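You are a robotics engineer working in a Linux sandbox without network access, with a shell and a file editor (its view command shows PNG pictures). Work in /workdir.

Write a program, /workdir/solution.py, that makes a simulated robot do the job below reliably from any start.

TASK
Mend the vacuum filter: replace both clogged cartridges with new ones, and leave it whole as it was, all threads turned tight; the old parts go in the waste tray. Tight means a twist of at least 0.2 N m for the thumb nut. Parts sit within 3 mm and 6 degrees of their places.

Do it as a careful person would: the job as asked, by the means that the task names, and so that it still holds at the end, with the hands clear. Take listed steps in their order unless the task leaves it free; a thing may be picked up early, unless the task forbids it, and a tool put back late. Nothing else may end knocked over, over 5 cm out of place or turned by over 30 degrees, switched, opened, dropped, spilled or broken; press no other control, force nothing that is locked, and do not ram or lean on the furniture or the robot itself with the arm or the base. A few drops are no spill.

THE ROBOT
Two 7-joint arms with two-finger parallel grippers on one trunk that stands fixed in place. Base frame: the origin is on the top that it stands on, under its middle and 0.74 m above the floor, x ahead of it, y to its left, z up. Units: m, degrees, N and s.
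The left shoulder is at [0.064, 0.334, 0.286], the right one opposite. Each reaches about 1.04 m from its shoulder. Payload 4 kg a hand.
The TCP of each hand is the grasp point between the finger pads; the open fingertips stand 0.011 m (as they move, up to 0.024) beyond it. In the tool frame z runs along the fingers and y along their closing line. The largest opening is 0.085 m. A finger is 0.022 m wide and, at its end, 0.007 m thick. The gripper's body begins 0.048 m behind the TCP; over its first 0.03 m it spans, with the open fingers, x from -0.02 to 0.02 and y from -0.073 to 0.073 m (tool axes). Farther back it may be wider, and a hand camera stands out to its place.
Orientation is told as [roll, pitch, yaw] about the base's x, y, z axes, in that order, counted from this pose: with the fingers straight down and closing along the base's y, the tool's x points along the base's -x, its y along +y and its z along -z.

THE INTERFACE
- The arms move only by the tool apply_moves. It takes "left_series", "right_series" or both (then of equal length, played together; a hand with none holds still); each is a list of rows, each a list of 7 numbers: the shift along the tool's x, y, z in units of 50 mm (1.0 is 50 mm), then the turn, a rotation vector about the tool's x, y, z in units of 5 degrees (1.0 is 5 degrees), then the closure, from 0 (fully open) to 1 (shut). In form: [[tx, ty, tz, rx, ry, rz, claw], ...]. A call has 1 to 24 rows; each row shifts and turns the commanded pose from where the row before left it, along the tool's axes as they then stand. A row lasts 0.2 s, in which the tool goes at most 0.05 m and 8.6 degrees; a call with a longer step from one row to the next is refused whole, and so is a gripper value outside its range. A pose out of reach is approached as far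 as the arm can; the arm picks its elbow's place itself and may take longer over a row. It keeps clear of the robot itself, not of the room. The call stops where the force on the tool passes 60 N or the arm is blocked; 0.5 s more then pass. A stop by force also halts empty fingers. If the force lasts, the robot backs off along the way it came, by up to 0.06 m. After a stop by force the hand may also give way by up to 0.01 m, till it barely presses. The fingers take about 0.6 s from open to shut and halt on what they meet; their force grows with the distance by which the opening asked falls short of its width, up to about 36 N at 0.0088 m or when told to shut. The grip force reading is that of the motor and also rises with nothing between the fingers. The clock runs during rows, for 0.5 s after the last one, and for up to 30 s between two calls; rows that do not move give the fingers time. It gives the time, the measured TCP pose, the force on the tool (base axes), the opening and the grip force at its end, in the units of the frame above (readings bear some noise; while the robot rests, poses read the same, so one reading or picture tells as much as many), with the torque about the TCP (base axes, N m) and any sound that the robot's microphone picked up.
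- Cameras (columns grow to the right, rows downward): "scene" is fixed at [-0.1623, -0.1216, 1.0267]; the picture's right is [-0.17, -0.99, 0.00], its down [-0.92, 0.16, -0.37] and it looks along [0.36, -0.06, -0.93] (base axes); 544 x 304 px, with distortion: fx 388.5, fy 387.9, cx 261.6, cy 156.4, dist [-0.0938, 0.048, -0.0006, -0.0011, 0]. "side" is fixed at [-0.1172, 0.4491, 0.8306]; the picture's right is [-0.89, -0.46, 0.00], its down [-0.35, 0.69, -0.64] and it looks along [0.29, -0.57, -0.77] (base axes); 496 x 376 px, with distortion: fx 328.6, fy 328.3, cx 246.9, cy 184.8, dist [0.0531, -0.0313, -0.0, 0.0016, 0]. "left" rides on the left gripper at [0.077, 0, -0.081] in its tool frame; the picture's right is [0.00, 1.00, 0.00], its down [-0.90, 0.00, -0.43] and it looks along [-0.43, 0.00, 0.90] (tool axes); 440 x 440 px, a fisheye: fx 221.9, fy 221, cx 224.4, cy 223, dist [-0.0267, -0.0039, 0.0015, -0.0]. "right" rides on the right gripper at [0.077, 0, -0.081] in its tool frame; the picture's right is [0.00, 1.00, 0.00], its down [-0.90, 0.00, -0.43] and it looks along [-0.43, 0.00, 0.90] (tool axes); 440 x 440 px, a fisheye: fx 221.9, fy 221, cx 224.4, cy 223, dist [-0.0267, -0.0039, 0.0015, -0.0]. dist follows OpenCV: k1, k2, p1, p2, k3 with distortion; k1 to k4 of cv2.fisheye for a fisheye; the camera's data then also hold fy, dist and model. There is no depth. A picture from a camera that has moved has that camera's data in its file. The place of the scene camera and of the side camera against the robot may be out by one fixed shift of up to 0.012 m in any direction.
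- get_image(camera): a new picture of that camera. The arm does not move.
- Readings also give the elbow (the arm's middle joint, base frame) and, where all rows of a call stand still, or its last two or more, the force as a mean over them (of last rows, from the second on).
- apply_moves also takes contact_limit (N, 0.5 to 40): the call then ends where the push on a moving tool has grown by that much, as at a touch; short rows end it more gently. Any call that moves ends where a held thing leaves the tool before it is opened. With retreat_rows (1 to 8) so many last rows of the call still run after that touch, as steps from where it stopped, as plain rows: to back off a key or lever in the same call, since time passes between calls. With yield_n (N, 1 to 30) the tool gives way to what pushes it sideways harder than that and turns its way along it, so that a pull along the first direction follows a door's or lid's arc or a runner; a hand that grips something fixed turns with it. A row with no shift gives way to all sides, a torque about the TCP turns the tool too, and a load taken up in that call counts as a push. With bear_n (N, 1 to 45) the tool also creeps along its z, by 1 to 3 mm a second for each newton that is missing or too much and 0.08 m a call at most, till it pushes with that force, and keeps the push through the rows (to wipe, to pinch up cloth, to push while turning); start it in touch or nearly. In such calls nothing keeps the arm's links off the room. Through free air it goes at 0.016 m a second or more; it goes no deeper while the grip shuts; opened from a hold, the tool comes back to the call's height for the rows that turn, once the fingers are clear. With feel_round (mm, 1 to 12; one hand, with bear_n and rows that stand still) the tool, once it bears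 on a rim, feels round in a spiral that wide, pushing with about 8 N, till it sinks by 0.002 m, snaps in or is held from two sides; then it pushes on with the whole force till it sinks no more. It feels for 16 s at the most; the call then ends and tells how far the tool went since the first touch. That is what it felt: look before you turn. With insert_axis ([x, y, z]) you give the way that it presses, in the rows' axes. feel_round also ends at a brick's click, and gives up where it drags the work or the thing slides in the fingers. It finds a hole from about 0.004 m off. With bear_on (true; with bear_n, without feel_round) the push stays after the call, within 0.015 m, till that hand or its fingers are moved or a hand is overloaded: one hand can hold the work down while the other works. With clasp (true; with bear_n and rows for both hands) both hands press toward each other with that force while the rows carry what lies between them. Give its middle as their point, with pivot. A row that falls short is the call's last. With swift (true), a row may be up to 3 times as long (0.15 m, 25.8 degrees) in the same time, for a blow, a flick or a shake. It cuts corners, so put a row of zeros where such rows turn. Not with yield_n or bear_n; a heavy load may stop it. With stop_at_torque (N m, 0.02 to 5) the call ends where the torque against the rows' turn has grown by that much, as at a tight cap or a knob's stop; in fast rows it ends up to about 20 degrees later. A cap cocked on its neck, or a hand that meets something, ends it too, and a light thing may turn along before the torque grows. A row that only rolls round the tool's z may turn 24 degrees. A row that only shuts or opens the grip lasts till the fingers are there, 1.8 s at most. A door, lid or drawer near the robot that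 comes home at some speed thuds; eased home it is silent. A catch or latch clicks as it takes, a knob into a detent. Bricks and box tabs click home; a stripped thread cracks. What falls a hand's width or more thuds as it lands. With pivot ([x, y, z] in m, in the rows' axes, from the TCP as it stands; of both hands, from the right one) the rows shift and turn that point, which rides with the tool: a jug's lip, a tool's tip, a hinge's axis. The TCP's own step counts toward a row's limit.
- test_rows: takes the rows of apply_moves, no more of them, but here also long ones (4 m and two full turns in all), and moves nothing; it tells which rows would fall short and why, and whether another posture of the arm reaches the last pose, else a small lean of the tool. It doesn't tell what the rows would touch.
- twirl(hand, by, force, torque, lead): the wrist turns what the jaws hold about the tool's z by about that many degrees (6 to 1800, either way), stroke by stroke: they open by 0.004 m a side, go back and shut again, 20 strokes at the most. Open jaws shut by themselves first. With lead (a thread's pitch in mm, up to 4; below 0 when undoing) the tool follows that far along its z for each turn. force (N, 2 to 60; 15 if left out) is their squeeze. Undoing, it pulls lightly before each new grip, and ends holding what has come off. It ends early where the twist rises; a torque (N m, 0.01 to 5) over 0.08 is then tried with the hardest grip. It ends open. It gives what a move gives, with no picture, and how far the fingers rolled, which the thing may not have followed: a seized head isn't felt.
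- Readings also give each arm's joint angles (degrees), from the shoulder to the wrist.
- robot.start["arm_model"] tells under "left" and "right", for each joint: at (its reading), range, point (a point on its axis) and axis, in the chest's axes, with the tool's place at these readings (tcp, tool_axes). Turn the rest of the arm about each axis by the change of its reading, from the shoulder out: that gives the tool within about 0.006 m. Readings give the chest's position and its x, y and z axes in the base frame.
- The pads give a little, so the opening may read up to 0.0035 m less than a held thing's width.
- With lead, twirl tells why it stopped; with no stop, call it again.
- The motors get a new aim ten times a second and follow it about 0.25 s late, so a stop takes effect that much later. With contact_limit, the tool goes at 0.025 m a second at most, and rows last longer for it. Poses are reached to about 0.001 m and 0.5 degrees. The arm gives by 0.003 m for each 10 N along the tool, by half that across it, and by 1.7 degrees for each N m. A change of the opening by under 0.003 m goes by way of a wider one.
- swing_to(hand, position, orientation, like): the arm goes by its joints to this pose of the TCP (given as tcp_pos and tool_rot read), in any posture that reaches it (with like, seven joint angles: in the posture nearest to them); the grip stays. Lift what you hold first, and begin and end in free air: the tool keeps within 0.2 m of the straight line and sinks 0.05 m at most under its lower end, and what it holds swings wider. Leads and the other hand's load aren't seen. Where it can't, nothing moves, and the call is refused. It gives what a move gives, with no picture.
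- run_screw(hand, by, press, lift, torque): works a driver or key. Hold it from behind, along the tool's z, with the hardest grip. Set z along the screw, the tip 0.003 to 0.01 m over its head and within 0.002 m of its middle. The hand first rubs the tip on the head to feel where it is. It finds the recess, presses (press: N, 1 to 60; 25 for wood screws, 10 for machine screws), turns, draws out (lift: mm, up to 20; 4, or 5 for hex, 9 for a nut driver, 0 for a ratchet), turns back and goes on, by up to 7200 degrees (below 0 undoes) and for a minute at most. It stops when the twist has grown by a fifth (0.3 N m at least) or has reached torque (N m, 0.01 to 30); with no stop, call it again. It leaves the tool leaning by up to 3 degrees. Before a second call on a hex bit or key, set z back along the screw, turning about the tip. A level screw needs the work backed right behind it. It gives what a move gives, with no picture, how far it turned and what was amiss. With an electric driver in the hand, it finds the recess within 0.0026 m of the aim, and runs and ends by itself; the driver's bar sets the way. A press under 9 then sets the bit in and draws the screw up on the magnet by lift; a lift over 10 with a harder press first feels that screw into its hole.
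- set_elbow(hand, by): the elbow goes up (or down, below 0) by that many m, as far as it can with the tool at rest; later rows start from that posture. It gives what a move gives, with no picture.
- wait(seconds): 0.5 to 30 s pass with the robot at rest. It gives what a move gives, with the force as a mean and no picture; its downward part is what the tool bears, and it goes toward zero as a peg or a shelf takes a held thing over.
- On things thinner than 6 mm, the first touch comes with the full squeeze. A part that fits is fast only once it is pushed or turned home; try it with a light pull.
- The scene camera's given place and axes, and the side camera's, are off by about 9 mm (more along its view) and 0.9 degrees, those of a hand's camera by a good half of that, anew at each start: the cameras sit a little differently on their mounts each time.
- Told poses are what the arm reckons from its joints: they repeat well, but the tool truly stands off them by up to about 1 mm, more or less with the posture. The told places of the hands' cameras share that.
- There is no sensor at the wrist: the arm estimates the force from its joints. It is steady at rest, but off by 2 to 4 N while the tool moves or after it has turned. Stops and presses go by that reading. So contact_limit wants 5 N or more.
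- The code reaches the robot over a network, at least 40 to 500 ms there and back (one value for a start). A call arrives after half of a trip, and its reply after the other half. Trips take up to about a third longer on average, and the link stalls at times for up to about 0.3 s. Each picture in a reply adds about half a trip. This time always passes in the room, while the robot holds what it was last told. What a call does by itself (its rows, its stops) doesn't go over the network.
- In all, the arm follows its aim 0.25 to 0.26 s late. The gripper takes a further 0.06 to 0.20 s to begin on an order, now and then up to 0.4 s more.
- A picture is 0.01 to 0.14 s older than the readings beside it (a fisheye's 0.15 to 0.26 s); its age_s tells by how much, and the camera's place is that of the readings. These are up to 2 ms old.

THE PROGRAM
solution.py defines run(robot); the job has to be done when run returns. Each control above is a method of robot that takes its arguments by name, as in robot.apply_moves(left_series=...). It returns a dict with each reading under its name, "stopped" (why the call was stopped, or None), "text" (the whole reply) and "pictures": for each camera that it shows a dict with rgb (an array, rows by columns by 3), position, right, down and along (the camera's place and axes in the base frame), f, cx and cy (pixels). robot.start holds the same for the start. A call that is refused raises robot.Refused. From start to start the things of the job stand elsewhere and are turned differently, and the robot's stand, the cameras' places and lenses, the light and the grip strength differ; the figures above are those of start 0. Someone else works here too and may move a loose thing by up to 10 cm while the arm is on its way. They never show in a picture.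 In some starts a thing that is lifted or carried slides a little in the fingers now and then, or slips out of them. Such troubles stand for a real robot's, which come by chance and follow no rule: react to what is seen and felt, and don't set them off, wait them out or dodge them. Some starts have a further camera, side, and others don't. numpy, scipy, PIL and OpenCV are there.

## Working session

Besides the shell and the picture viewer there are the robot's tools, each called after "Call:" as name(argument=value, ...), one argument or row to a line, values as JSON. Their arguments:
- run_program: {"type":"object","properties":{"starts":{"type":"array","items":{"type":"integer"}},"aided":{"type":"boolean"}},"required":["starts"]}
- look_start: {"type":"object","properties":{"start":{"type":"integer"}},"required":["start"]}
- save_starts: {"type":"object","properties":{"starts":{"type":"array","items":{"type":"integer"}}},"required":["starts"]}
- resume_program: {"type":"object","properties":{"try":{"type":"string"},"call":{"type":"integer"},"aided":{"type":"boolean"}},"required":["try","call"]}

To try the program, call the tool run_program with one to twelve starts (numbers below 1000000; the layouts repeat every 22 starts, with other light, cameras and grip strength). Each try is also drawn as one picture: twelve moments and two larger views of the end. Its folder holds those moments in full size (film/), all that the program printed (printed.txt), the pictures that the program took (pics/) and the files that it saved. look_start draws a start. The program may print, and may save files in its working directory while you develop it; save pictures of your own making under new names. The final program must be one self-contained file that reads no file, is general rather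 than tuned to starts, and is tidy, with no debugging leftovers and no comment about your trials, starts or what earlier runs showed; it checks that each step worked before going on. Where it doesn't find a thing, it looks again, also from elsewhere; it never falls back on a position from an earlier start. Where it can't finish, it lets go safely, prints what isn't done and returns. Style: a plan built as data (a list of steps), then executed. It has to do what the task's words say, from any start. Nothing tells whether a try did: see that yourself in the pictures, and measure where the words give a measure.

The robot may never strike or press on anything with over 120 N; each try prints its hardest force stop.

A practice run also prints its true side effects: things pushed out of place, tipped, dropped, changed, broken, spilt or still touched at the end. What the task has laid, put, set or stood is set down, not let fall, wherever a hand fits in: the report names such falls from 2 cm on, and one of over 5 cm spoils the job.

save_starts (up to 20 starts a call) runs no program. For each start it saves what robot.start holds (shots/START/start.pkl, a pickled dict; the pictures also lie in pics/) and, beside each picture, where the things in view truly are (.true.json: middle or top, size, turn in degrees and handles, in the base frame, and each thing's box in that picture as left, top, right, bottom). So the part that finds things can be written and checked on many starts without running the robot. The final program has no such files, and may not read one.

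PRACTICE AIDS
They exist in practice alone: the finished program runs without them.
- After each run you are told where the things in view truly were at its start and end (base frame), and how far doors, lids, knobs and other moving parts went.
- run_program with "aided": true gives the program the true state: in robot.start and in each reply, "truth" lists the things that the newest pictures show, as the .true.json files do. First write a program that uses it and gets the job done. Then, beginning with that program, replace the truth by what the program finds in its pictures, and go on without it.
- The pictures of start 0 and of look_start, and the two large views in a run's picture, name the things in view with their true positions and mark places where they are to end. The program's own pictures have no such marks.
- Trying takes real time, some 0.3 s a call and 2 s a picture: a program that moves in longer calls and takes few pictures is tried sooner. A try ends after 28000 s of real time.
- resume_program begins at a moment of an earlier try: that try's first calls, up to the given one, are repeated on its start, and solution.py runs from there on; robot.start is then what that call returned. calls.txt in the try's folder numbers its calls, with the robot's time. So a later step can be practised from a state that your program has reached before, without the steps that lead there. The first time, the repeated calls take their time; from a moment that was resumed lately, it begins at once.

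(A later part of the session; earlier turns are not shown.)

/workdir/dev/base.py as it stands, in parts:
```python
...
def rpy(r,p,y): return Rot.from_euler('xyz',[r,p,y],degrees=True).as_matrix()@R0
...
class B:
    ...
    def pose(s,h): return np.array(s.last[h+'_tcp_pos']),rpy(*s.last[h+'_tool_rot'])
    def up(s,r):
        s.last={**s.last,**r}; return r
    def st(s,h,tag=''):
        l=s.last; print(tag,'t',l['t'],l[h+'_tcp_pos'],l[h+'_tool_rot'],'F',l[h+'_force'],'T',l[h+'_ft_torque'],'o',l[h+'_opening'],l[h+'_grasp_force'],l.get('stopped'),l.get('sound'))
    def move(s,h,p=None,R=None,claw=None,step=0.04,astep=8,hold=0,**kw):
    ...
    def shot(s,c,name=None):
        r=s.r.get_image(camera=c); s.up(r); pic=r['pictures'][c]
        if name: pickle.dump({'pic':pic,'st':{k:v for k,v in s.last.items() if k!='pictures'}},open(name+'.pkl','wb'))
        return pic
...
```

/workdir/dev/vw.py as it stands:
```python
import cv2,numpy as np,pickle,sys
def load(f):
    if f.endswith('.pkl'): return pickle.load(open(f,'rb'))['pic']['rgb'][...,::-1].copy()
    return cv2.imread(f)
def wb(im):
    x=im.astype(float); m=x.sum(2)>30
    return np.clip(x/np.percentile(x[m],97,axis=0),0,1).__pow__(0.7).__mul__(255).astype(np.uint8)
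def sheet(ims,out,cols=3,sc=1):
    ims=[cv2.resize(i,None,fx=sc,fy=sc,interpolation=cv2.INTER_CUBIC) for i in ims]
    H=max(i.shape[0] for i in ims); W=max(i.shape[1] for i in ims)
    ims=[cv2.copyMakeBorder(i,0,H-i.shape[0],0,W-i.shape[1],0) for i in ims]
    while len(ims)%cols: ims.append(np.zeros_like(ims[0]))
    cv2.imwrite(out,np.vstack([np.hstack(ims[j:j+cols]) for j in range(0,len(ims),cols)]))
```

```bash
cd /workdir; cat $(ls -d runs/* | tail -1)/printed.txt
```

```text
down t 5.8 [0.1696, 0.1144, 0.1368] [0.0, 0.0, 15.4] F [2.7, 0.1, -2.1] T [-0.29, 0.45, 0.11] o 0.0472 0.0 None None
grip t 7.3 [0.1696, 0.1143, 0.1368] [0.0, 0.0, 15.4] F [2.3, -0.1, -1.5] T [-0.23, 0.47, 0.15] o 0.0268 40.1 None None
tw t 45.1 [0.1694, 0.1142, 0.1382] [0.2, 0.2, 15.5] F [3.0, 0.8, -2.9] T [-0.33, 0.44, 0.03] o 0.0404 0.0 None None
['t: 45.1', 'fingers rolled: -360.0', 'strokes: 4']
[('filter manifold', [0.194, 0.024, 0.058], -75.0, 0), ('thumb nut', [0.169, 0.114, 0.12], -75.0, 0), ('thumb nut', [0.218, -0.067, 0.119], -75.0, 0)]
tw t 83.2 [0.1692, 0.1142, 0.1397] [-0.1, 0.2, 15.4] F [2.3, 0.3, -1.9] T [-0.12, 0.43, 0.03] o 0.0408 0.1 None None
['t: 83.2', 'fingers rolled: -360.0', 'strokes: 4']
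[('filter manifold', [0.194, 0.024, 0.058], -75.0, 0), ('thumb nut', [0.169, 0.114, 0.121], -75.0, 0), ('thumb nut', [0.218, -0.067, 0.119], -75.0, 0)]
tw t 122.5 [0.1698, 0.1146, 0.1414] [-0.6, 0.4, 15.5] F [2.8, 2.6, -3.7] T [-0.54, 0.45, 0.05] o 0.0408 0.1 None None
['t: 122.5', 'fingers rolled: -360.0', 'strokes: 4']
[('filter manifold', [0.194, 0.024, 0.058], -75.0, 0), ('thumb nut', [0.169, 0.114, 0.122], -75.0, 0), ('thumb nut', [0.218, -0.067, 0.119], -75.0, 0)]
tw t 160.7 [0.1696, 0.1149, 0.1433] [-1.3, 0.6, 15.6] F [1.6, 0.9, -2.7] T [-0.27, 0.32, -0.04] o 0.0408 0.0 None None
['t: 160.7', 'fingers rolled: -360.0', 'strokes: 4']
[('filter manifold', [0.194, 0.024, 0.058], -75.0, 0), ('thumb nut', [0.169, 0.114, 0.123], -75.0, 0), ('thumb nut', [0.218, -0.067, 0.119], -75.0, 0)]
tw t 200.2 [0.1696, 0.1147, 0.145] [-1.1, 0.4, 15.8] F [0.0, 1.2, -2.5] T [-0.42, 0.1, 0.04] o 0.0408 0.1 None None
['t: 200.2', 'fingers rolled: -360.0', 'strokes: 4']
[('filter manifold', [0.194, 0.024, 0.058], -75.0, 0), ('thumb nut', [0.169, 0.114, 0.124], -74.0, 0), ('thumb nut', [0.218, -0.067, 0.119], -75.0, 0)]
tw t 221.9 [0.1691, 0.1149, 0.1509] [-0.2, 1.2, 105.8] F [3.6, 5.7, -3.7] T [-1.15, 0.48, -0.06] o 0.0268 39.8 it has come off its thread and is still held None
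['t: 221.9', 'fingers rolled: -270.0', 'strokes: 3', 'stopped: it has come off its thread and is still held']
[('filter manifold', [0.194, 0.024, 0.058], -75.0, 0), ('thumb nut', [0.169, 0.114, 0.13], -164.0, 1), ('thumb nut', [0.218, -0.067, 0.119], -75.0, 0)]
lift t 223.6 [0.1685, 0.1152, 0.1815] [-0.2, 1.1, 105.8] F [2.5, 5.2, -2.0] T [-0.98, 0.46, -0.02] o 0.0268 40.0 None None
[('thumb nut', [0.168, 0.115, 0.16], -164.0, 1), ('thumb nut', [0.218, -0.067, 0.119], -75.0, 0)]
```

```bash
cd /workdir; cat >> dev/base.py <<'E'
def tr(r,names=None):
    return [(t['name'],t.get('centre'),t.get('yaw'),t.get('tilt')) for t in r.get('truth',[]) if names is None or any(n in t['name'] for n in names)]
def extra(r):
    return [l for l in r['text'].split('\n') if not l.startswith(('left_','right_','chest'))]
E
cat > dev/e3.py <<'E'
def run(robot):
    b=B(robot); h='right'; b.claw[h]=1.0
    R=rpy(0,0,15)
    b.move(h,[0.24,0.18,0.18],R); b.shot(h,'a0')
    b.move(h,[0.24,0.18,0.04],R)
    r=b.move(h,[0.24,0.18,0.015],R,contact_limit=6,step=0.005); b.st(h,'set'); print(extra(r))
    b.move(h,claw=0.45,hold=3); b.st(h,'open'); b.shot(h,'a1')
    b.move(h,[0.24,0.18,0.18],R); b.shot(h,'a2'); print(tr(b.last,['nut']))
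    N=np.array([0.218,-0.067])
    b.move(h,[*N,0.18],rpy(0,0,-40)); print(extra(b.last))
    b.move(h,[*N,0.137],step=0.01); b.move(h,[*N,0.137],hold=2); b.st(h,'down')
    z=0.137
    for i in range(5):
        rows=[[0,0,0,0,0,0,1]]+[[0,0,-24/360/50,0,0,-24/5,1]]*13
        r=b.up(robot.apply_moves(right_series=rows)); b.st(h,'turn');print(extra(r))
        rows=[[0,0,0,0,0,0,.5]]+[[0,0,0,0,0,24/5,.5]]*13
        r=b.up(robot.apply_moves(right_series=rows)); b.st(h,'back')
        b.shot(h); print(tr(b.last,['nut','manif']))
    r=b.up(robot.twirl(hand=h,by=-1200,lead=-1.0,force=30)); b.st(h,'tw'); print(extra(r)); 
    p,Rn=b.pose(h)
    b.move(h,p+[0,0,0.03],step=0.01); b.st(h,'lift'); b.shot(h,'a3'); print(tr(b.last,['nut']))
    b.move(h,[0.27,-0.15,0.18],R)
    b.move(h,[0.27,-0.15,0.04],R)
    r=b.move(h,[0.27,-0.15,0.015],R,contact_limit=6,step=0.002); b.st(h,'set'); print(extra(r))
    b.move(h,claw=0.45,hold=3); b.st(h,'open')
    b.move(h,[0.27,-0.15,0.18],R)
    b.move(h,[N[0]+0.04,N[1]+0.01,0.15],R); b.shot(h,'a4')
    C=[0.1937,0.0238]
    b.move(h,[*C,0.15],R); b.move(h,[*C,0.1205],R,step=0.01); b.move(h,[*C,0.1205],R,hold=2); b.st(h,'at yoke'); b.shot(h,'a5')
    b.move(h,claw=1.0); b.st(h,'grip'); b.shot(h,'a6')
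    b.move(h,[*C,0.15],R,step=0.005); b.st(h,'lift'); b.shot(h,'a7'); print(tr(b.last,['yoke','bowl']))
E
cat dev/base.py dev/e3.py > solution.py
```

```text
(no output)
```

Call:
resume_program(
  try="004_start1",
  call=23,
  aided=true,
)

```text
start 1: the program ran to its end; ended at 357 s after 44 calls; force stops 1, the hardest at 60 N; side effects: none; picture: runs/005_start1/film.png
truly, at the start (base frame, m): filter manifold middle [0.194, 0.024, 0.058], turned -75.0 degrees; new cartridge middle [0.02, -0.117, 0.028], turned -103.0 degrees; filter bowl middle [0.183, 0.064, 0.064], turned -75.0 degrees; new cartridge middle [0.137, -0.267, 0.028], turned -70.0 degrees; filter bowl middle [0.205, -0.017, 0.064], turned -75.0 degrees; filter yoke middle [0.194, 0.024, 0.104], turned -75.0 degrees; thumb nut middle [0.169, 0.114, 0.119], turned -75.0 degrees; thumb nut middle [0.218, -0.067, 0.119], turned -75.0 degrees; clogged cartridge middle [0.183, 0.064, 0.063], turned -75.0 degrees; clogged cartridge middle [0.205, -0.017, 0.063], turned -75.0 degrees; waste tray top [0.189, 0.34, 0.004], turned -82.0 degrees; leaflet middle [0.41, 0.088, 0.133], turned -92.0 degrees; door lever middle [0.464, 0.761, 0.281], turned to -0.0 degrees (shut 0.0, open 40.0); waste tray middle [0.189, 0.34, 0.015], turned -82.0 degrees
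truly, at the end (base frame, m): filter manifold middle [0.195, 0.02, 0.058], turned -75.0 degrees; new cartridge middle [0.02, -0.117, 0.028], turned -103.0 degrees; filter bowl middle [0.184, 0.06, 0.064], turned -75.0 degrees; new cartridge middle [0.137, -0.267, 0.028], turned -70.0 degrees; filter bowl middle [0.205, -0.021, 0.064], turned -75.0 degrees; filter yoke middle [0.194, 0.019, 0.104], turned -75.0 degrees; thumb nut middle [0.239, 0.181, 0.009], turned 105.0 degrees; thumb nut middle [0.219, -0.071, 0.125], turned -143.0 degrees; clogged cartridge middle [0.184, 0.06, 0.063], turned -75.0 degrees; clogged cartridge middle [0.205, -0.021, 0.063], turned -75.0 degrees; waste tray top [0.189, 0.34, 0.004], turned -82.0 degrees; leaflet middle [0.41, 0.088, 0.133], turned -92.0 degrees; door lever middle [0.464, 0.761, 0.281], turned to -0.0 degrees (shut 0.0, open 40.0); waste tray middle [0.189, 0.34, 0.015], turned -82.0 degrees
truly, parts that move: door lever turns from 0 (shut) to 40 (open) degrees: -0 at the start, -0 to -0 on the way, -0 at the end
('filter manifold', [0.194, 0.02, 0.058], -75.0, 0), ('thumb nut', [0.239, 0.181, 0.009], 105.0, 0), ('thumb nut', [0.219, -0.071, 0.123], -74.0, 0)]
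tw t 335.8 [0.2204, -0.0715, 0.1511] [0.9, -0.3, 123.8] F [0.4, 5.8, -0.1] T [-0.78, 0.03, 0.05] o 0.0268 39.8 it has come off its thread and is still held None
['t: 335.8', 'fingers rolled: -650.0', 'strokes: 4', 'stopped: it has come off its thread and is still held']
lift t 337.1 [0.2194, -0.0716, 0.1809] [0.9, -0.3, 123.8] F [-0.1, 6.3, 0.6] T [-0.91, -0.13, -0.01] o 0.0468 0.1 None None
[('thumb nut', [0.239, 0.181, 0.009], 105.0, 0), ('thumb nut', [0.219, -0.071, 0.125], -143.0, 0)]
STOP stopped in row 12 (right hand): the force on the tool changed by as much as was asked; the commanded pose now lies on the row's line, as far along as the tool got
set t 345.2 [0.2702, -0.1484, 0.0216] [0.2, -0.1, 15.1] F [-0.2, 2.2, 1.0] T [-0.27, -0.05, 0.11] o 0.0468 0.1 stopped in row 12 (right hand): the force on the tool changed by as much as was asked; the commanded pose now lies on the row's line, as far along as the tool got None
['t: 345.2', "right joints allow a turn about the tool's z of: [360.0, -100.0]", "stopped in row 12 (right hand): the force on the tool changed by as much as was asked; the commanded pose now lies on the row's line, as far along as the tool got"]
open t 346.7 [0.2703, -0.1486, 0.0216] [0.2, -0.1, 15.1] F [-0.5, 2.6, 0.5] T [-0.29, -0.13, 0.13] o 0.0468 0.1 None None
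at yoke t 354.2 [0.1937, 0.0241, 0.1306] [-0.4, -0.2, 14.9] F [3.4, -5.8, 48.9] T [-0.9, 0.05, 0.01] o 0.0497 15.8 None None
STOP stopped in row 1 (right hand): the force on the tool passed its limit at 60 N (the readings are from after the stop); the commanded pose is now the measured one
grip t 355.4 [0.1925, 0.0261, 0.1338] [0.0, -0.2, 15.0] F [-0.4, 2.0, 6.8] T [-0.12, 0.14, 0.03] o 0.0 30.3 stopped in row 1 (right hand): the force on the tool passed its limit at 60 N (the readings are from after the stop); the commanded pose is now the measured one None
STOP stopped in row 3 (right hand): the held thing left the tool; the commanded pose is now the measured one
lift t 356.7 [0.1938, 0.0233, 0.1346] [0.1, -0.3, 15.0] F [1.9, 2.4, 0.3] T [-0.38, 0.13, 0.0] o 0.0 32.0 stopped in row 3 (right hand): the held thing left the tool; the commanded pose is now the measured one None
[('filter bowl', [0.184, 0.06, 0.064], -75.0, 0), ('filter bowl', [0.205, -0.021, 0.064], -75.0, 0), ('filter yoke', [0.194, 0.019, 0.104], -75.0, 0)]
```

```bash
cd /workdir; d=$(ls -d runs/* | tail -1); head -32 $d/printed.txt; python3 -c "
import sys; sys.path.insert(0,'dev')
from vw import *
sheet([load(f'runs/004_start1/n2.pkl')[::-1,::-1][60:]]+[load(f'$d/a{k}.pkl')[::-1,::-1][60:] for k in range(8)],'v/a.png',3,1.3)
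"
```

```text
STOP stopped in row 5 (right hand): the force on the tool changed by as much as was asked; the commanded pose now lies on the row's line, as far along as the tool got
set t 230.4 [0.24, 0.1807, 0.0302] [0.2, 0.1, 14.8] F [0.2, 0.4, 0.0] T [0.14, -0.02, 0.14] o 0.0268 40.3 stopped in row 5 (right hand): the force on the tool changed by as much as was asked; the commanded pose now lies on the row's line, as far along as the tool got None
['t: 230.4', "right joints allow a turn about the tool's z of: [340.0, -90.0]", "stopped in row 5 (right hand): the force on the tool changed by as much as was asked; the commanded pose now lies on the row's line, as far along as the tool got"]
open t 232.1 [0.24, 0.1807, 0.0302] [0.2, 0.1, 14.8] F [0.3, 0.6, -0.3] T [0.13, -0.06, 0.15] o 0.0468 0.0 None None
[('thumb nut', [0.239, 0.181, 0.009], 105.0, 0), ('thumb nut', [0.218, -0.067, 0.119], -75.0, 0)]
['t: 236.1', "right joints allow a turn about the tool's z of: [260.0, -180.0]"]
down t 239.1 [0.2183, -0.0667, 0.1369] [0.0, 0.2, -40.2] F [0.8, 0.3, -2.6] T [0.08, -0.08, 0.07] o 0.0468 0.0 None None
turn t 243.1 [0.2192, -0.0683, 0.1376] [0.0, 0.2, 146.4] F [2.4, 2.6, -0.2] T [-0.91, 0.02, -0.14] o 0.0264 39.6 None None
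['t: 243.1', 'right hand out of reach, approached as far as the arm can: row 9 (row 9: joint 6, 7 at its end (1 is at the shoulder); short by 0.001 m and 6.0 degrees)', "right joints allow a turn about the tool's z of: [360.0, 0.0]"]
back t 247.8 [0.217, -0.0665, 0.1379] [-0.1, 0.0, -166.0] F [-1.7, -3.6, -2.8] T [0.81, -0.33, 0.07] o 0.0432 0.1 None None
[('filter manifold', [0.194, 0.023, 0.058], -75.0, 0), ('thumb nut', [0.239, 0.181, 0.009], 105.0, 0), ('thumb nut', [0.218, -0.068, 0.119], 112.0, 0)]
turn t 252.9 [0.2185, -0.0685, 0.1387] [0.0, 0.2, 146.1] F [0.8, 1.1, -2.7] T [-1.1, 0.08, -0.08] o 0.0264 39.9 None None
['t: 252.9', "right joints allow a turn about the tool's z of: [360.0, 0.0]"]
back t 258.6 [0.2174, -0.0673, 0.1391] [0.0, 0.0, -165.9] F [-1.3, -6.4, -3.6] T [1.09, -0.34, -0.07] o 0.042 0.0 None None
[('filter manifold', [0.194, 0.022, 0.058], -75.0, 0), ('thumb nut', [0.239, 0.181, 0.009], 105.0, 0), ('thumb nut', [0.219, -0.069, 0.12], 66.0, 0)]
turn t 263.8 [0.2181, -0.0693, 0.1401] [0.1, 0.2, 146.2] F [-0.2, -0.4, 0.2] T [-1.02, -0.18, -0.08] o 0.0268 39.6 None None
['t: 263.8', "right joints allow a turn about the tool's z of: [360.0, 0.0]"]
back t 268.9 [0.2167, -0.0666, 0.1411] [-0.2, 0.0, -166.2] F [-1.4, -6.0, -3.4] T [1.32, -0.45, -0.02] o 0.0424 0.0 None None
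[('filter manifold', [0.194, 0.021, 0.058], -75.0, 0), ('thumb nut', [0.239, 0.181, 0.009], 105.0, 0), ('thumb nut', [0.219, -0.07, 0.121], 20.0, 0)]
turn t 273.9 [0.2181, -0.07, 0.1418] [0.2, 0.4, 146.3] F [0.4, -1.8, 1.7] T [-1.15, 0.0, -0.01] o 0.0268 39.1 None None
['t: 273.9', "right joints allow a turn about the tool's z of: [360.0, 0.0]"]
back t 279.2 [0.2173, -0.0667, 0.142] [0.0, 0.0, -165.9] F [-0.8, -5.0, -3.2] T [0.91, -0.26, 0.02] o 0.0424 0.0 None None
[('filter manifold', [0.194, 0.02, 0.058], -75.0, 0), ('thumb nut', [0.239, 0.181, 0.009], 105.0, 0), ('thumb nut', [0.218, -0.071, 0.122], -27.0, 0)]
turn t 284.1 [0.2183, -0.0703, 0.1429] [0.1, 0.5, 146.2] F [3.3, -2.2, 2.1] T [-0.88, -0.21, -0.09] o 0.0268 39.8 None None
['t: 284.1', "right joints allow a turn about the tool's z of: [360.0, 0.0]"]
back t 289.6 [0.2176, -0.0669, 0.1427] [0.1, 0.0, -165.9] F [-1.3, -4.7, -3.8] T [0.84, -0.32, -0.16] o 0.0428 0.1 None None
[('filter manifold', [0.194, 0.02, 0.058], -75.0, 0), ('thumb nut', [0.239, 0.181, 0.009], 105.0, 0), ('thumb nut', [0.219, -0.071, 0.123], -74.0, 0)]
tw t 335.8 [0.2204, -0.0715, 0.1511] [0.9, -0.3, 123.8] F [0.4, 5.8, -0.1] T [-0.78, 0.03, 0.05] o 0.0268 39.8 it has come off its thread and is still held None
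['t: 335.8', 'fingers rolled: -650.0', 'strokes: 4', 'stopped: it has come off its thread and is still held']
lift t 337.1 [0.2194, -0.0716, 0.1809] [0.9, -0.3, 123.8] F [-0.1, 6.3, 0.6] T [-0.91, -0.13, -0.01] o 0.0468 0.1 None None
[('thumb nut', [0.239, 0.181, 0.009], 105.0, 0), ('thumb nut', [0.219, -0.071, 0.125], -143.0, 0)]
STOP stopped in row 12 (right hand): the force on the tool changed by as much as was asked; the commanded pose now lies on the row's line, as far along as the tool got
```

View /workdir/v/a.png

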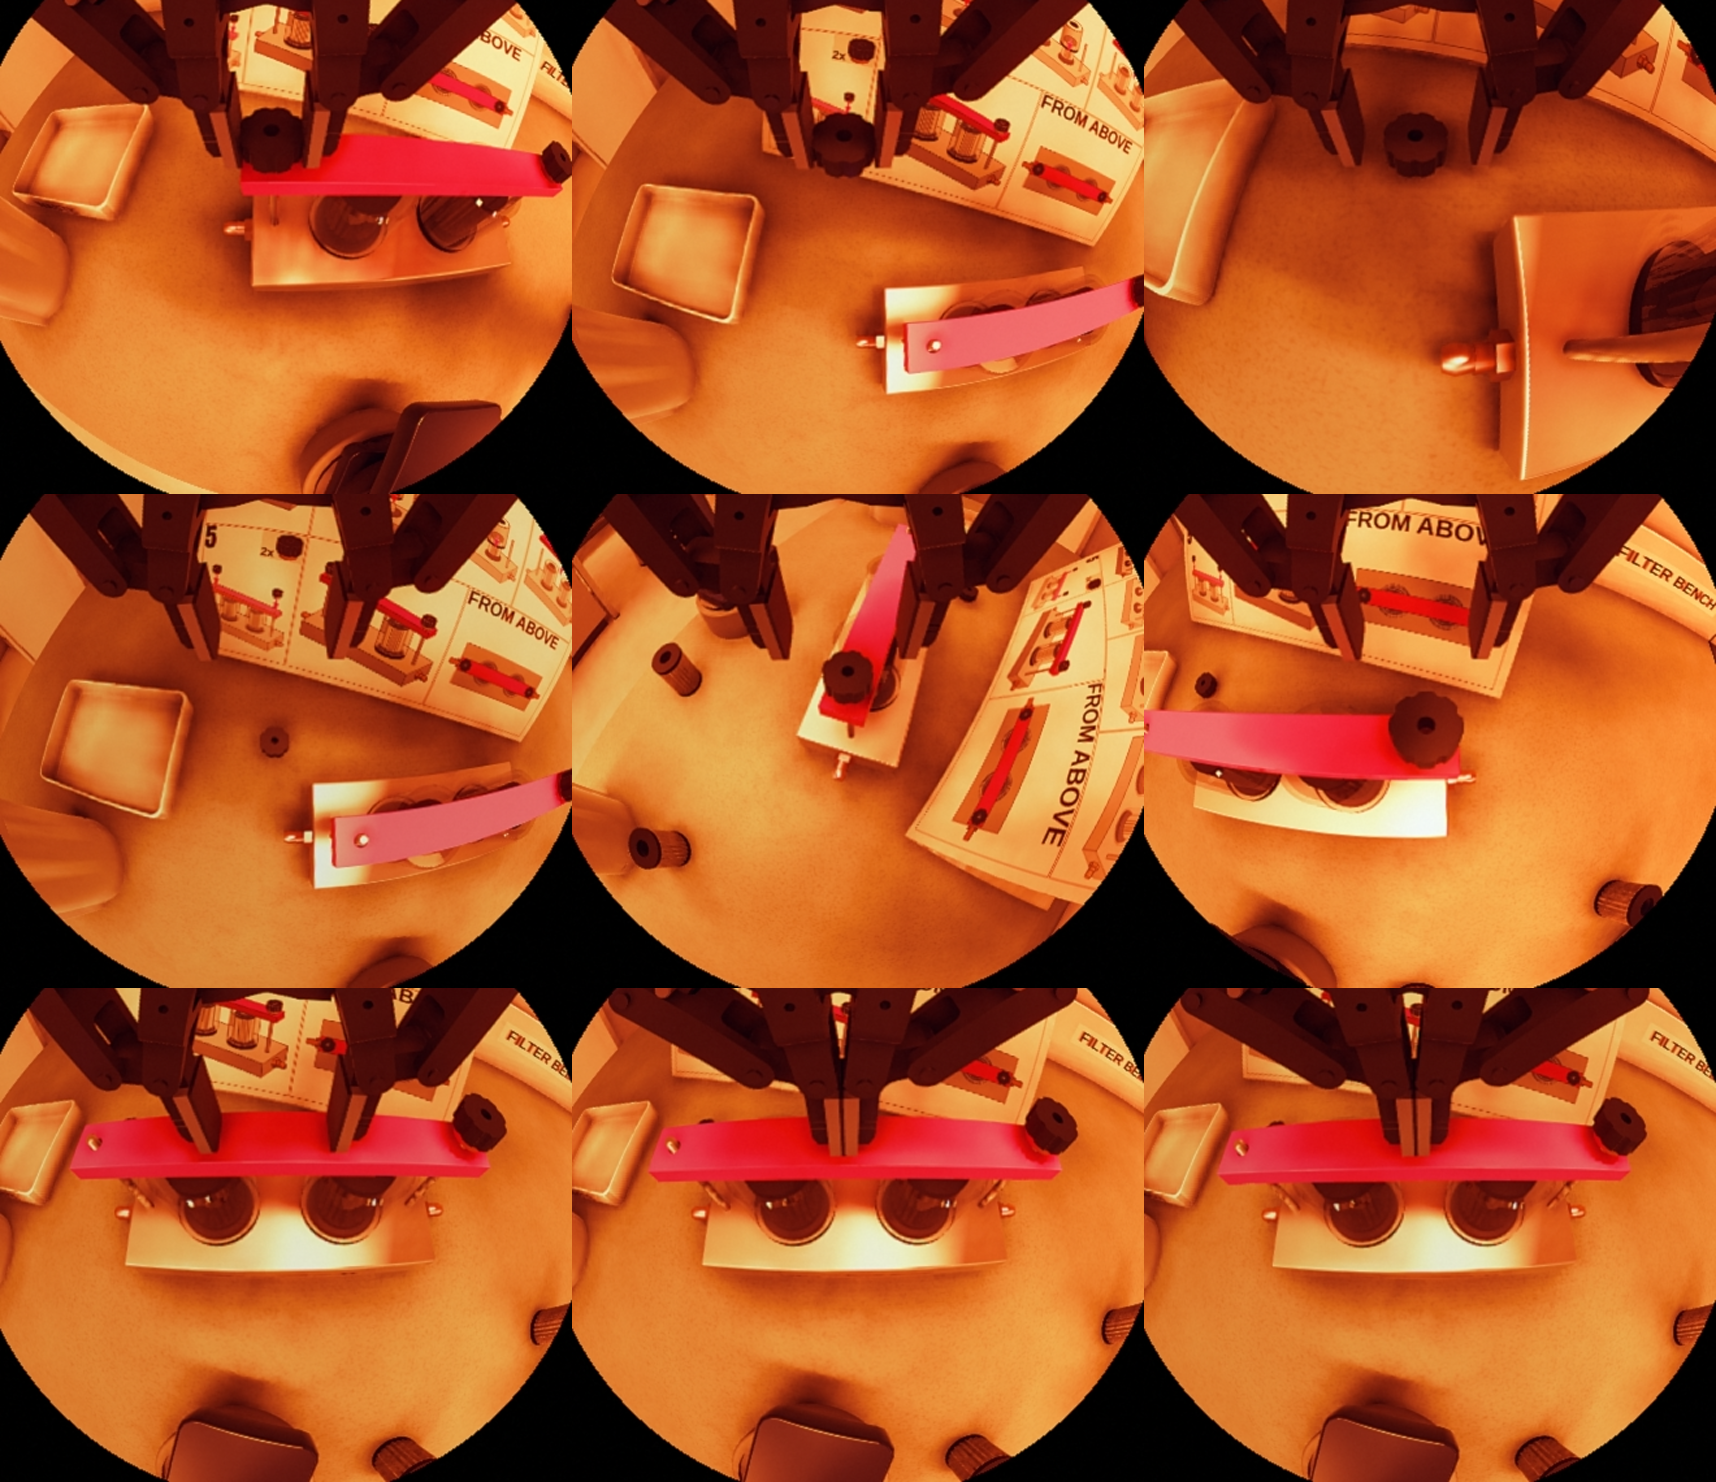

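```bash
cd /workdir; python3 -c "
import sys; sys.path.insert(0,'dev')
from vw import *
import json
ids=[1,2,3,4,5,6,7,8,9,10,11,12]
for i in ids: print(i,json.load(open(f'shots/{i}/pics/000_side.json'))['position'])
sheet([load(f'shots/{i}/pics/000_side.png') for i in ids],'v/a.png',4,1)
"; ls -la --time-style=full-iso runs/005_start1 | head -30; cat runs/005_start1/calls.txt | tail -48 | tr '\n' ';'
```

```text
1 [-0.4587, 0.9547, 1.4179]
2 [-0.1733, -0.3491, 0.8012]
3 [-0.3799, -0.5553, 0.9725]
4 [-0.4068, 0.5022, 0.3427]
5 [0.2612, 1.146, 0.8836]
6 [-0.459, -0.9878, 1.2991]
7 [-0.2685, 0.5529, 1.1041]
8 [-0.275, -0.4814, 0.7133]
9 [-0.4599, -0.529, 1.0919]
10 [-0.5021, -0.6466, 1.4119]
11 [-0.1455, -0.4584, 0.7279]
12 [-0.2773, -0.6066, 0.9691]
total 5904
drwxr-xr-x 4 agent agent    4096 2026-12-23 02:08:10.814650604 +0000 .
drwxr-xr-x 5 agent agent    4096 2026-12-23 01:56:47.294681300 +0000 ..
-rw-r--r-- 1 agent agent  586073 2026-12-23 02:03:32.286870598 +0000 a0.pkl
-rw-r--r-- 1 agent agent  586337 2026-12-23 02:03:37.083810864 +0000 a1.pkl
-rw-r--r-- 1 agent agent  586337 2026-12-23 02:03:39.001254082 +0000 a2.pkl
-rw-r--r-- 1 agent agent  586531 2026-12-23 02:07:11.996385202 +0000 a3.pkl
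-rw-r--r-- 1 agent agent  586697 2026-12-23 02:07:24.919651828 +0000 a4.pkl
-rw-r--r-- 1 agent agent  586697 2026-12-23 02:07:34.968722867 +0000 a5.pkl
-rw-r--r-- 1 agent agent  586901 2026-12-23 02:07:38.692980235 +0000 a6.pkl
-rw-r--r-- 1 agent agent  587008 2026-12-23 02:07:42.475794599 +0000 a7.pkl
-rw-r--r-- 1 agent agent    1422 1970-01-01 00:00:00.000000000 +0000 calls.txt
drwxr-xr-x 2 agent agent    4096 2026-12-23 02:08:10.806650604 +0000 film
-rw-r--r-- 1 agent agent 1292550 1970-01-01 00:00:00.000000000 +0000 film.png
drwxr-xr-x 2 agent agent    4096 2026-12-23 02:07:42.463512386 +0000 pics
-rw-r--r-- 1 agent agent    5988 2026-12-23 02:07:42.475794599 +0000 printed.txt
-rw-r--r-- 1 agent agent    4072 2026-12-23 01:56:47.301739513 +0000 solution.py
20 222.0 s get_image;21 222.2 s get_image;22 223.6 s apply_moves;23 223.7 s get_image;24 227.1 s apply_moves;25 227.3 s get_image;26 228.8 s apply_moves;27 230.4 s apply_moves;28 232.1 s apply_moves;29 232.2 s get_image;30 233.7 s apply_moves;31 233.9 s get_image;32 236.1 s apply_moves;33 237.8 s apply_moves;34 239.1 s apply_moves;35 243.1 s apply_moves;36 247.8 s apply_moves;37 247.9 s get_image;38 252.9 s apply_moves;39 258.6 s apply_moves;40 258.8 s get_image;41 263.8 s apply_moves;42 268.9 s apply_moves;43 269.0 s get_image;44 273.9 s apply_moves;45 279.2 s apply_moves;46 279.3 s get_image;47 284.1 s apply_moves;48 289.6 s apply_moves;49 289.7 s get_image;50 335.8 s twirl;51 337.1 s apply_moves;52 337.2 s get_image;53 340.8 s apply_moves;54 342.2 s apply_moves;55 345.2 s apply_moves;56 346.7 s apply_moves;57 348.1 s apply_moves;58 349.7 s apply_moves;59 349.9 s get_image;60 351.2 s apply_moves;61 352.4 s apply_moves;62 354.2 s apply_moves;63 354.4 s get_image;64 355.4 s apply_moves;65 355.5 s get_image;66 356.7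 s apply_moves;67 356.8 s get_image;
```

View /workdir/v/a.png

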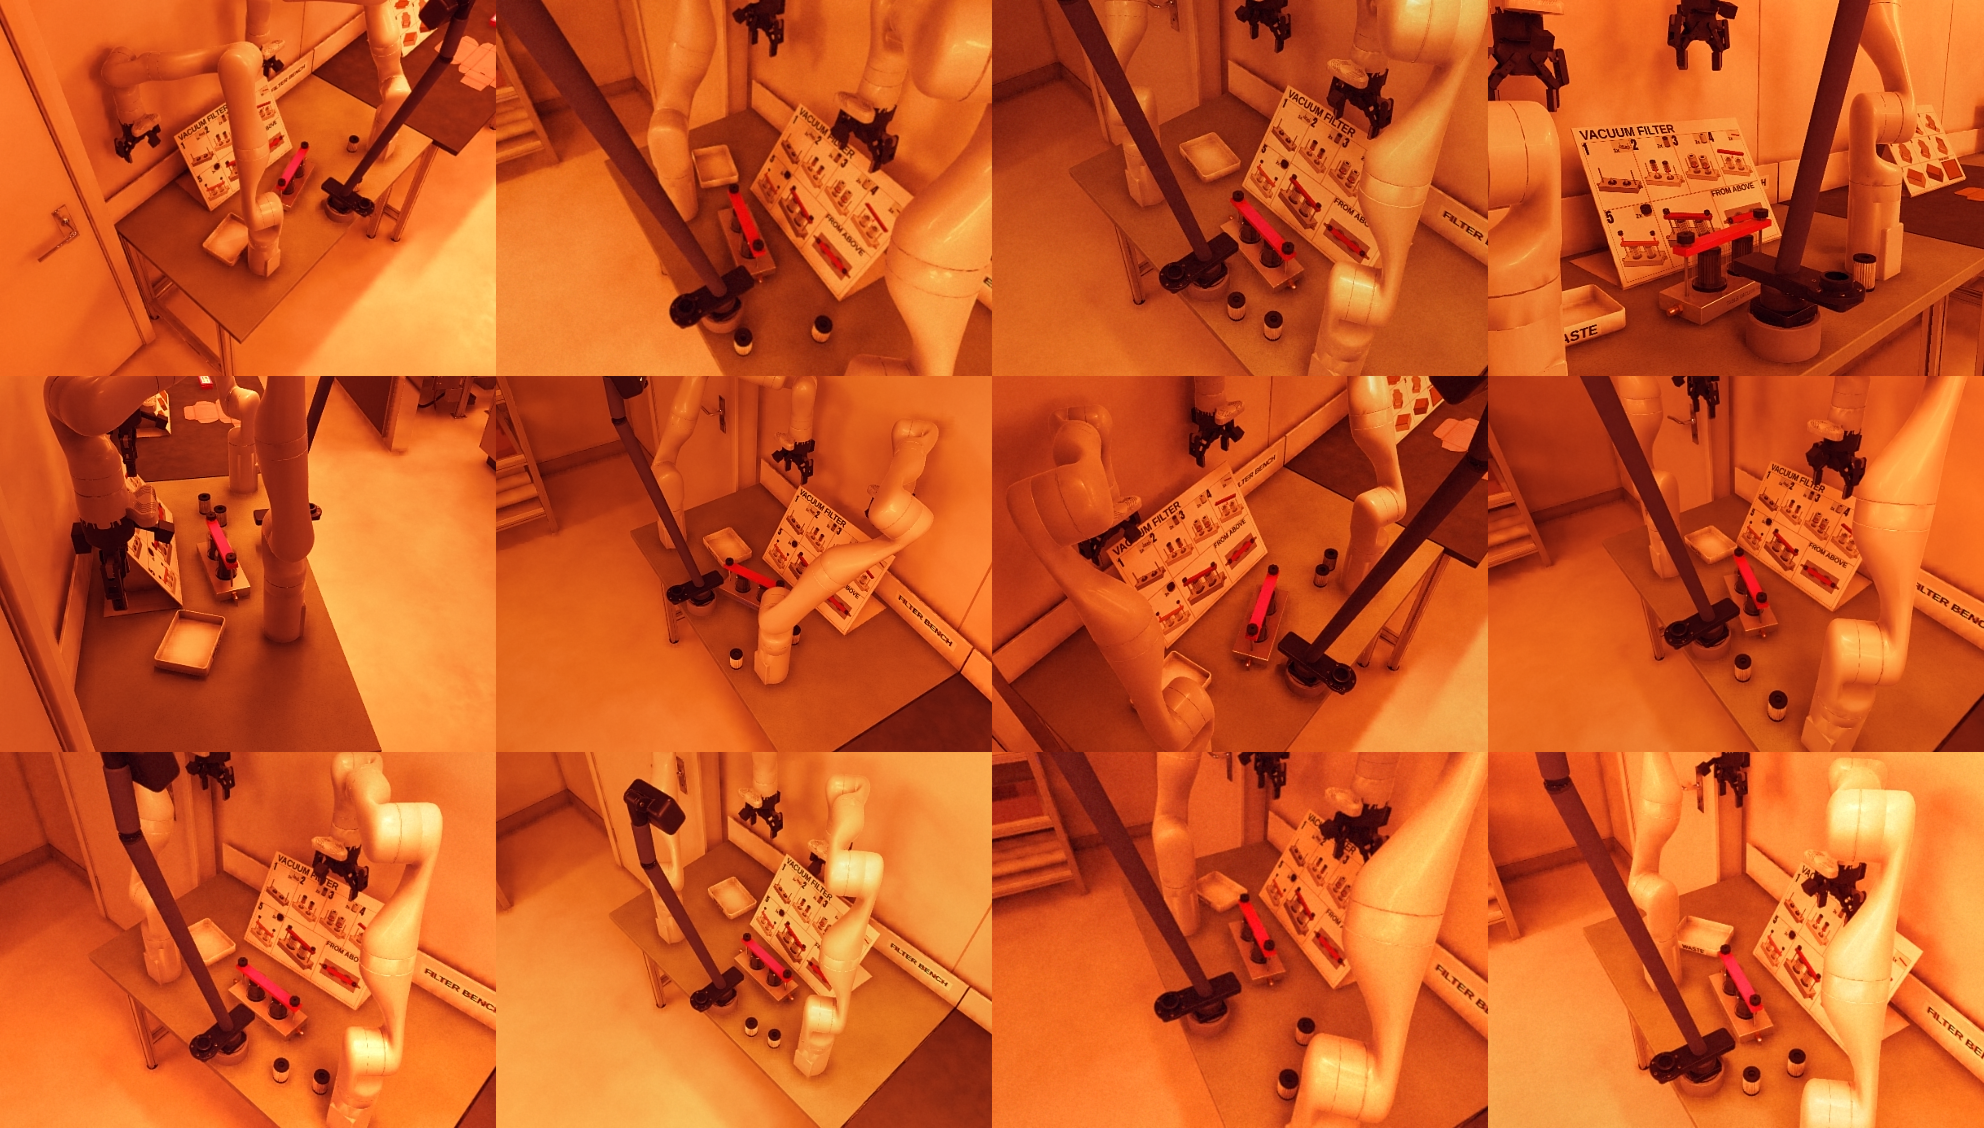

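```bash
cd /workdir; cat > dev/geo.py <<'E'
import numpy as np, cv2
from scipy.spatial.transform import Rotation as Rot
def project(pic,P):
    A=np.array([pic['right'],pic['down'],pic['along']]); q=(np.asarray(P,float)-pic['position'])@A.T
    d=pic['dist']; x,y,z=q[...,0],q[...,1],q[...,2]
    if pic['model']=='fisheye':
        r=np.hypot(x,y)+1e-12; t=np.arctan2(r,z); t2=t*t
        s=t*(1+t2*(d[0]+t2*(d[1]+t2*(d[2]+t2*d[3]))))/r; u,v=x*s,y*s
    else:
        x,y=x/z,y/z; r2=x*x+y*y; s=1+r2*(d[0]+r2*(d[1]+r2*d[4]))
        u=x*s+2*d[2]*x*y+d[3]*(r2+2*x*x); v=y*s+d[2]*(r2+2*y*y)+2*d[3]*x*y
    return np.stack([pic['f']*u+pic['cx'],pic['fy']*v+pic['cy']],-1)
def circ(c,r,n=40):
    a=np.linspace(0,2*np.pi,n); return np.c_[c[0]+r*np.cos(a),c[1]+r*np.sin(a),np.full(n,c[2])]
def seg(a,b,n=20): return np.linspace(a,b,n)
def box(lo,hi):
    import itertools
    V=np.array(list(itertools.product(*zip(lo,hi)))); return [seg(a,b) for i,a in enumerate(V) for b in V[i+1:] if (a!=b).sum()==1]
def draw(pic,curves,sc=2,col=(0,255,0)):
    im=cv2.resize(pic['rgb'][...,::-1],None,fx=sc,fy=sc,interpolation=cv2.INTER_CUBIC)
    for c in curves:
        uv=(project(pic,c)+0.5)*sc-0.5
        if np.abs(uv).max()<1e4: cv2.polylines(im,[np.round(uv*8).astype(np.int32)],False,col,1,cv2.LINE_AA,3)
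    return im
E
python3 -c "
import sys; sys.path.insert(0,'dev')
from vw import *; from geo import *
cs=[circ([0,0,0],.05),circ([0,0,.05],.05)]+box([-.1,-.027,.095],[.07,.027,.115])+[circ([0,0,z],.019) for z in np.arange(.12,.9,.1)]
P=[pickle.load(open(f'shots/{i}/start.pkl','rb'))['pictures']['side'] for i in (4,10,11)]+[pickle.load(open(f'runs/003_start1/f{k}.pkl','rb'))['pic'] for k in (0,2)]+[pickle.load(open(f'runs/005_start1/a3.pkl','rb'))['pic']]
sheet([draw(p,cs,1.3) for p in P],'v/a.png',3,1)
"
cat > solution.py <<'E'
import time
def run(robot):
    print('wall',time.time()%10000)
    robot.wait(seconds=10)
    print('wall',time.time()%10000)
    for c in ('left','right','scene','left'):
        robot.get_image(camera=c); print(c,time.time()%10000)
E
```

```text
(no output)
```

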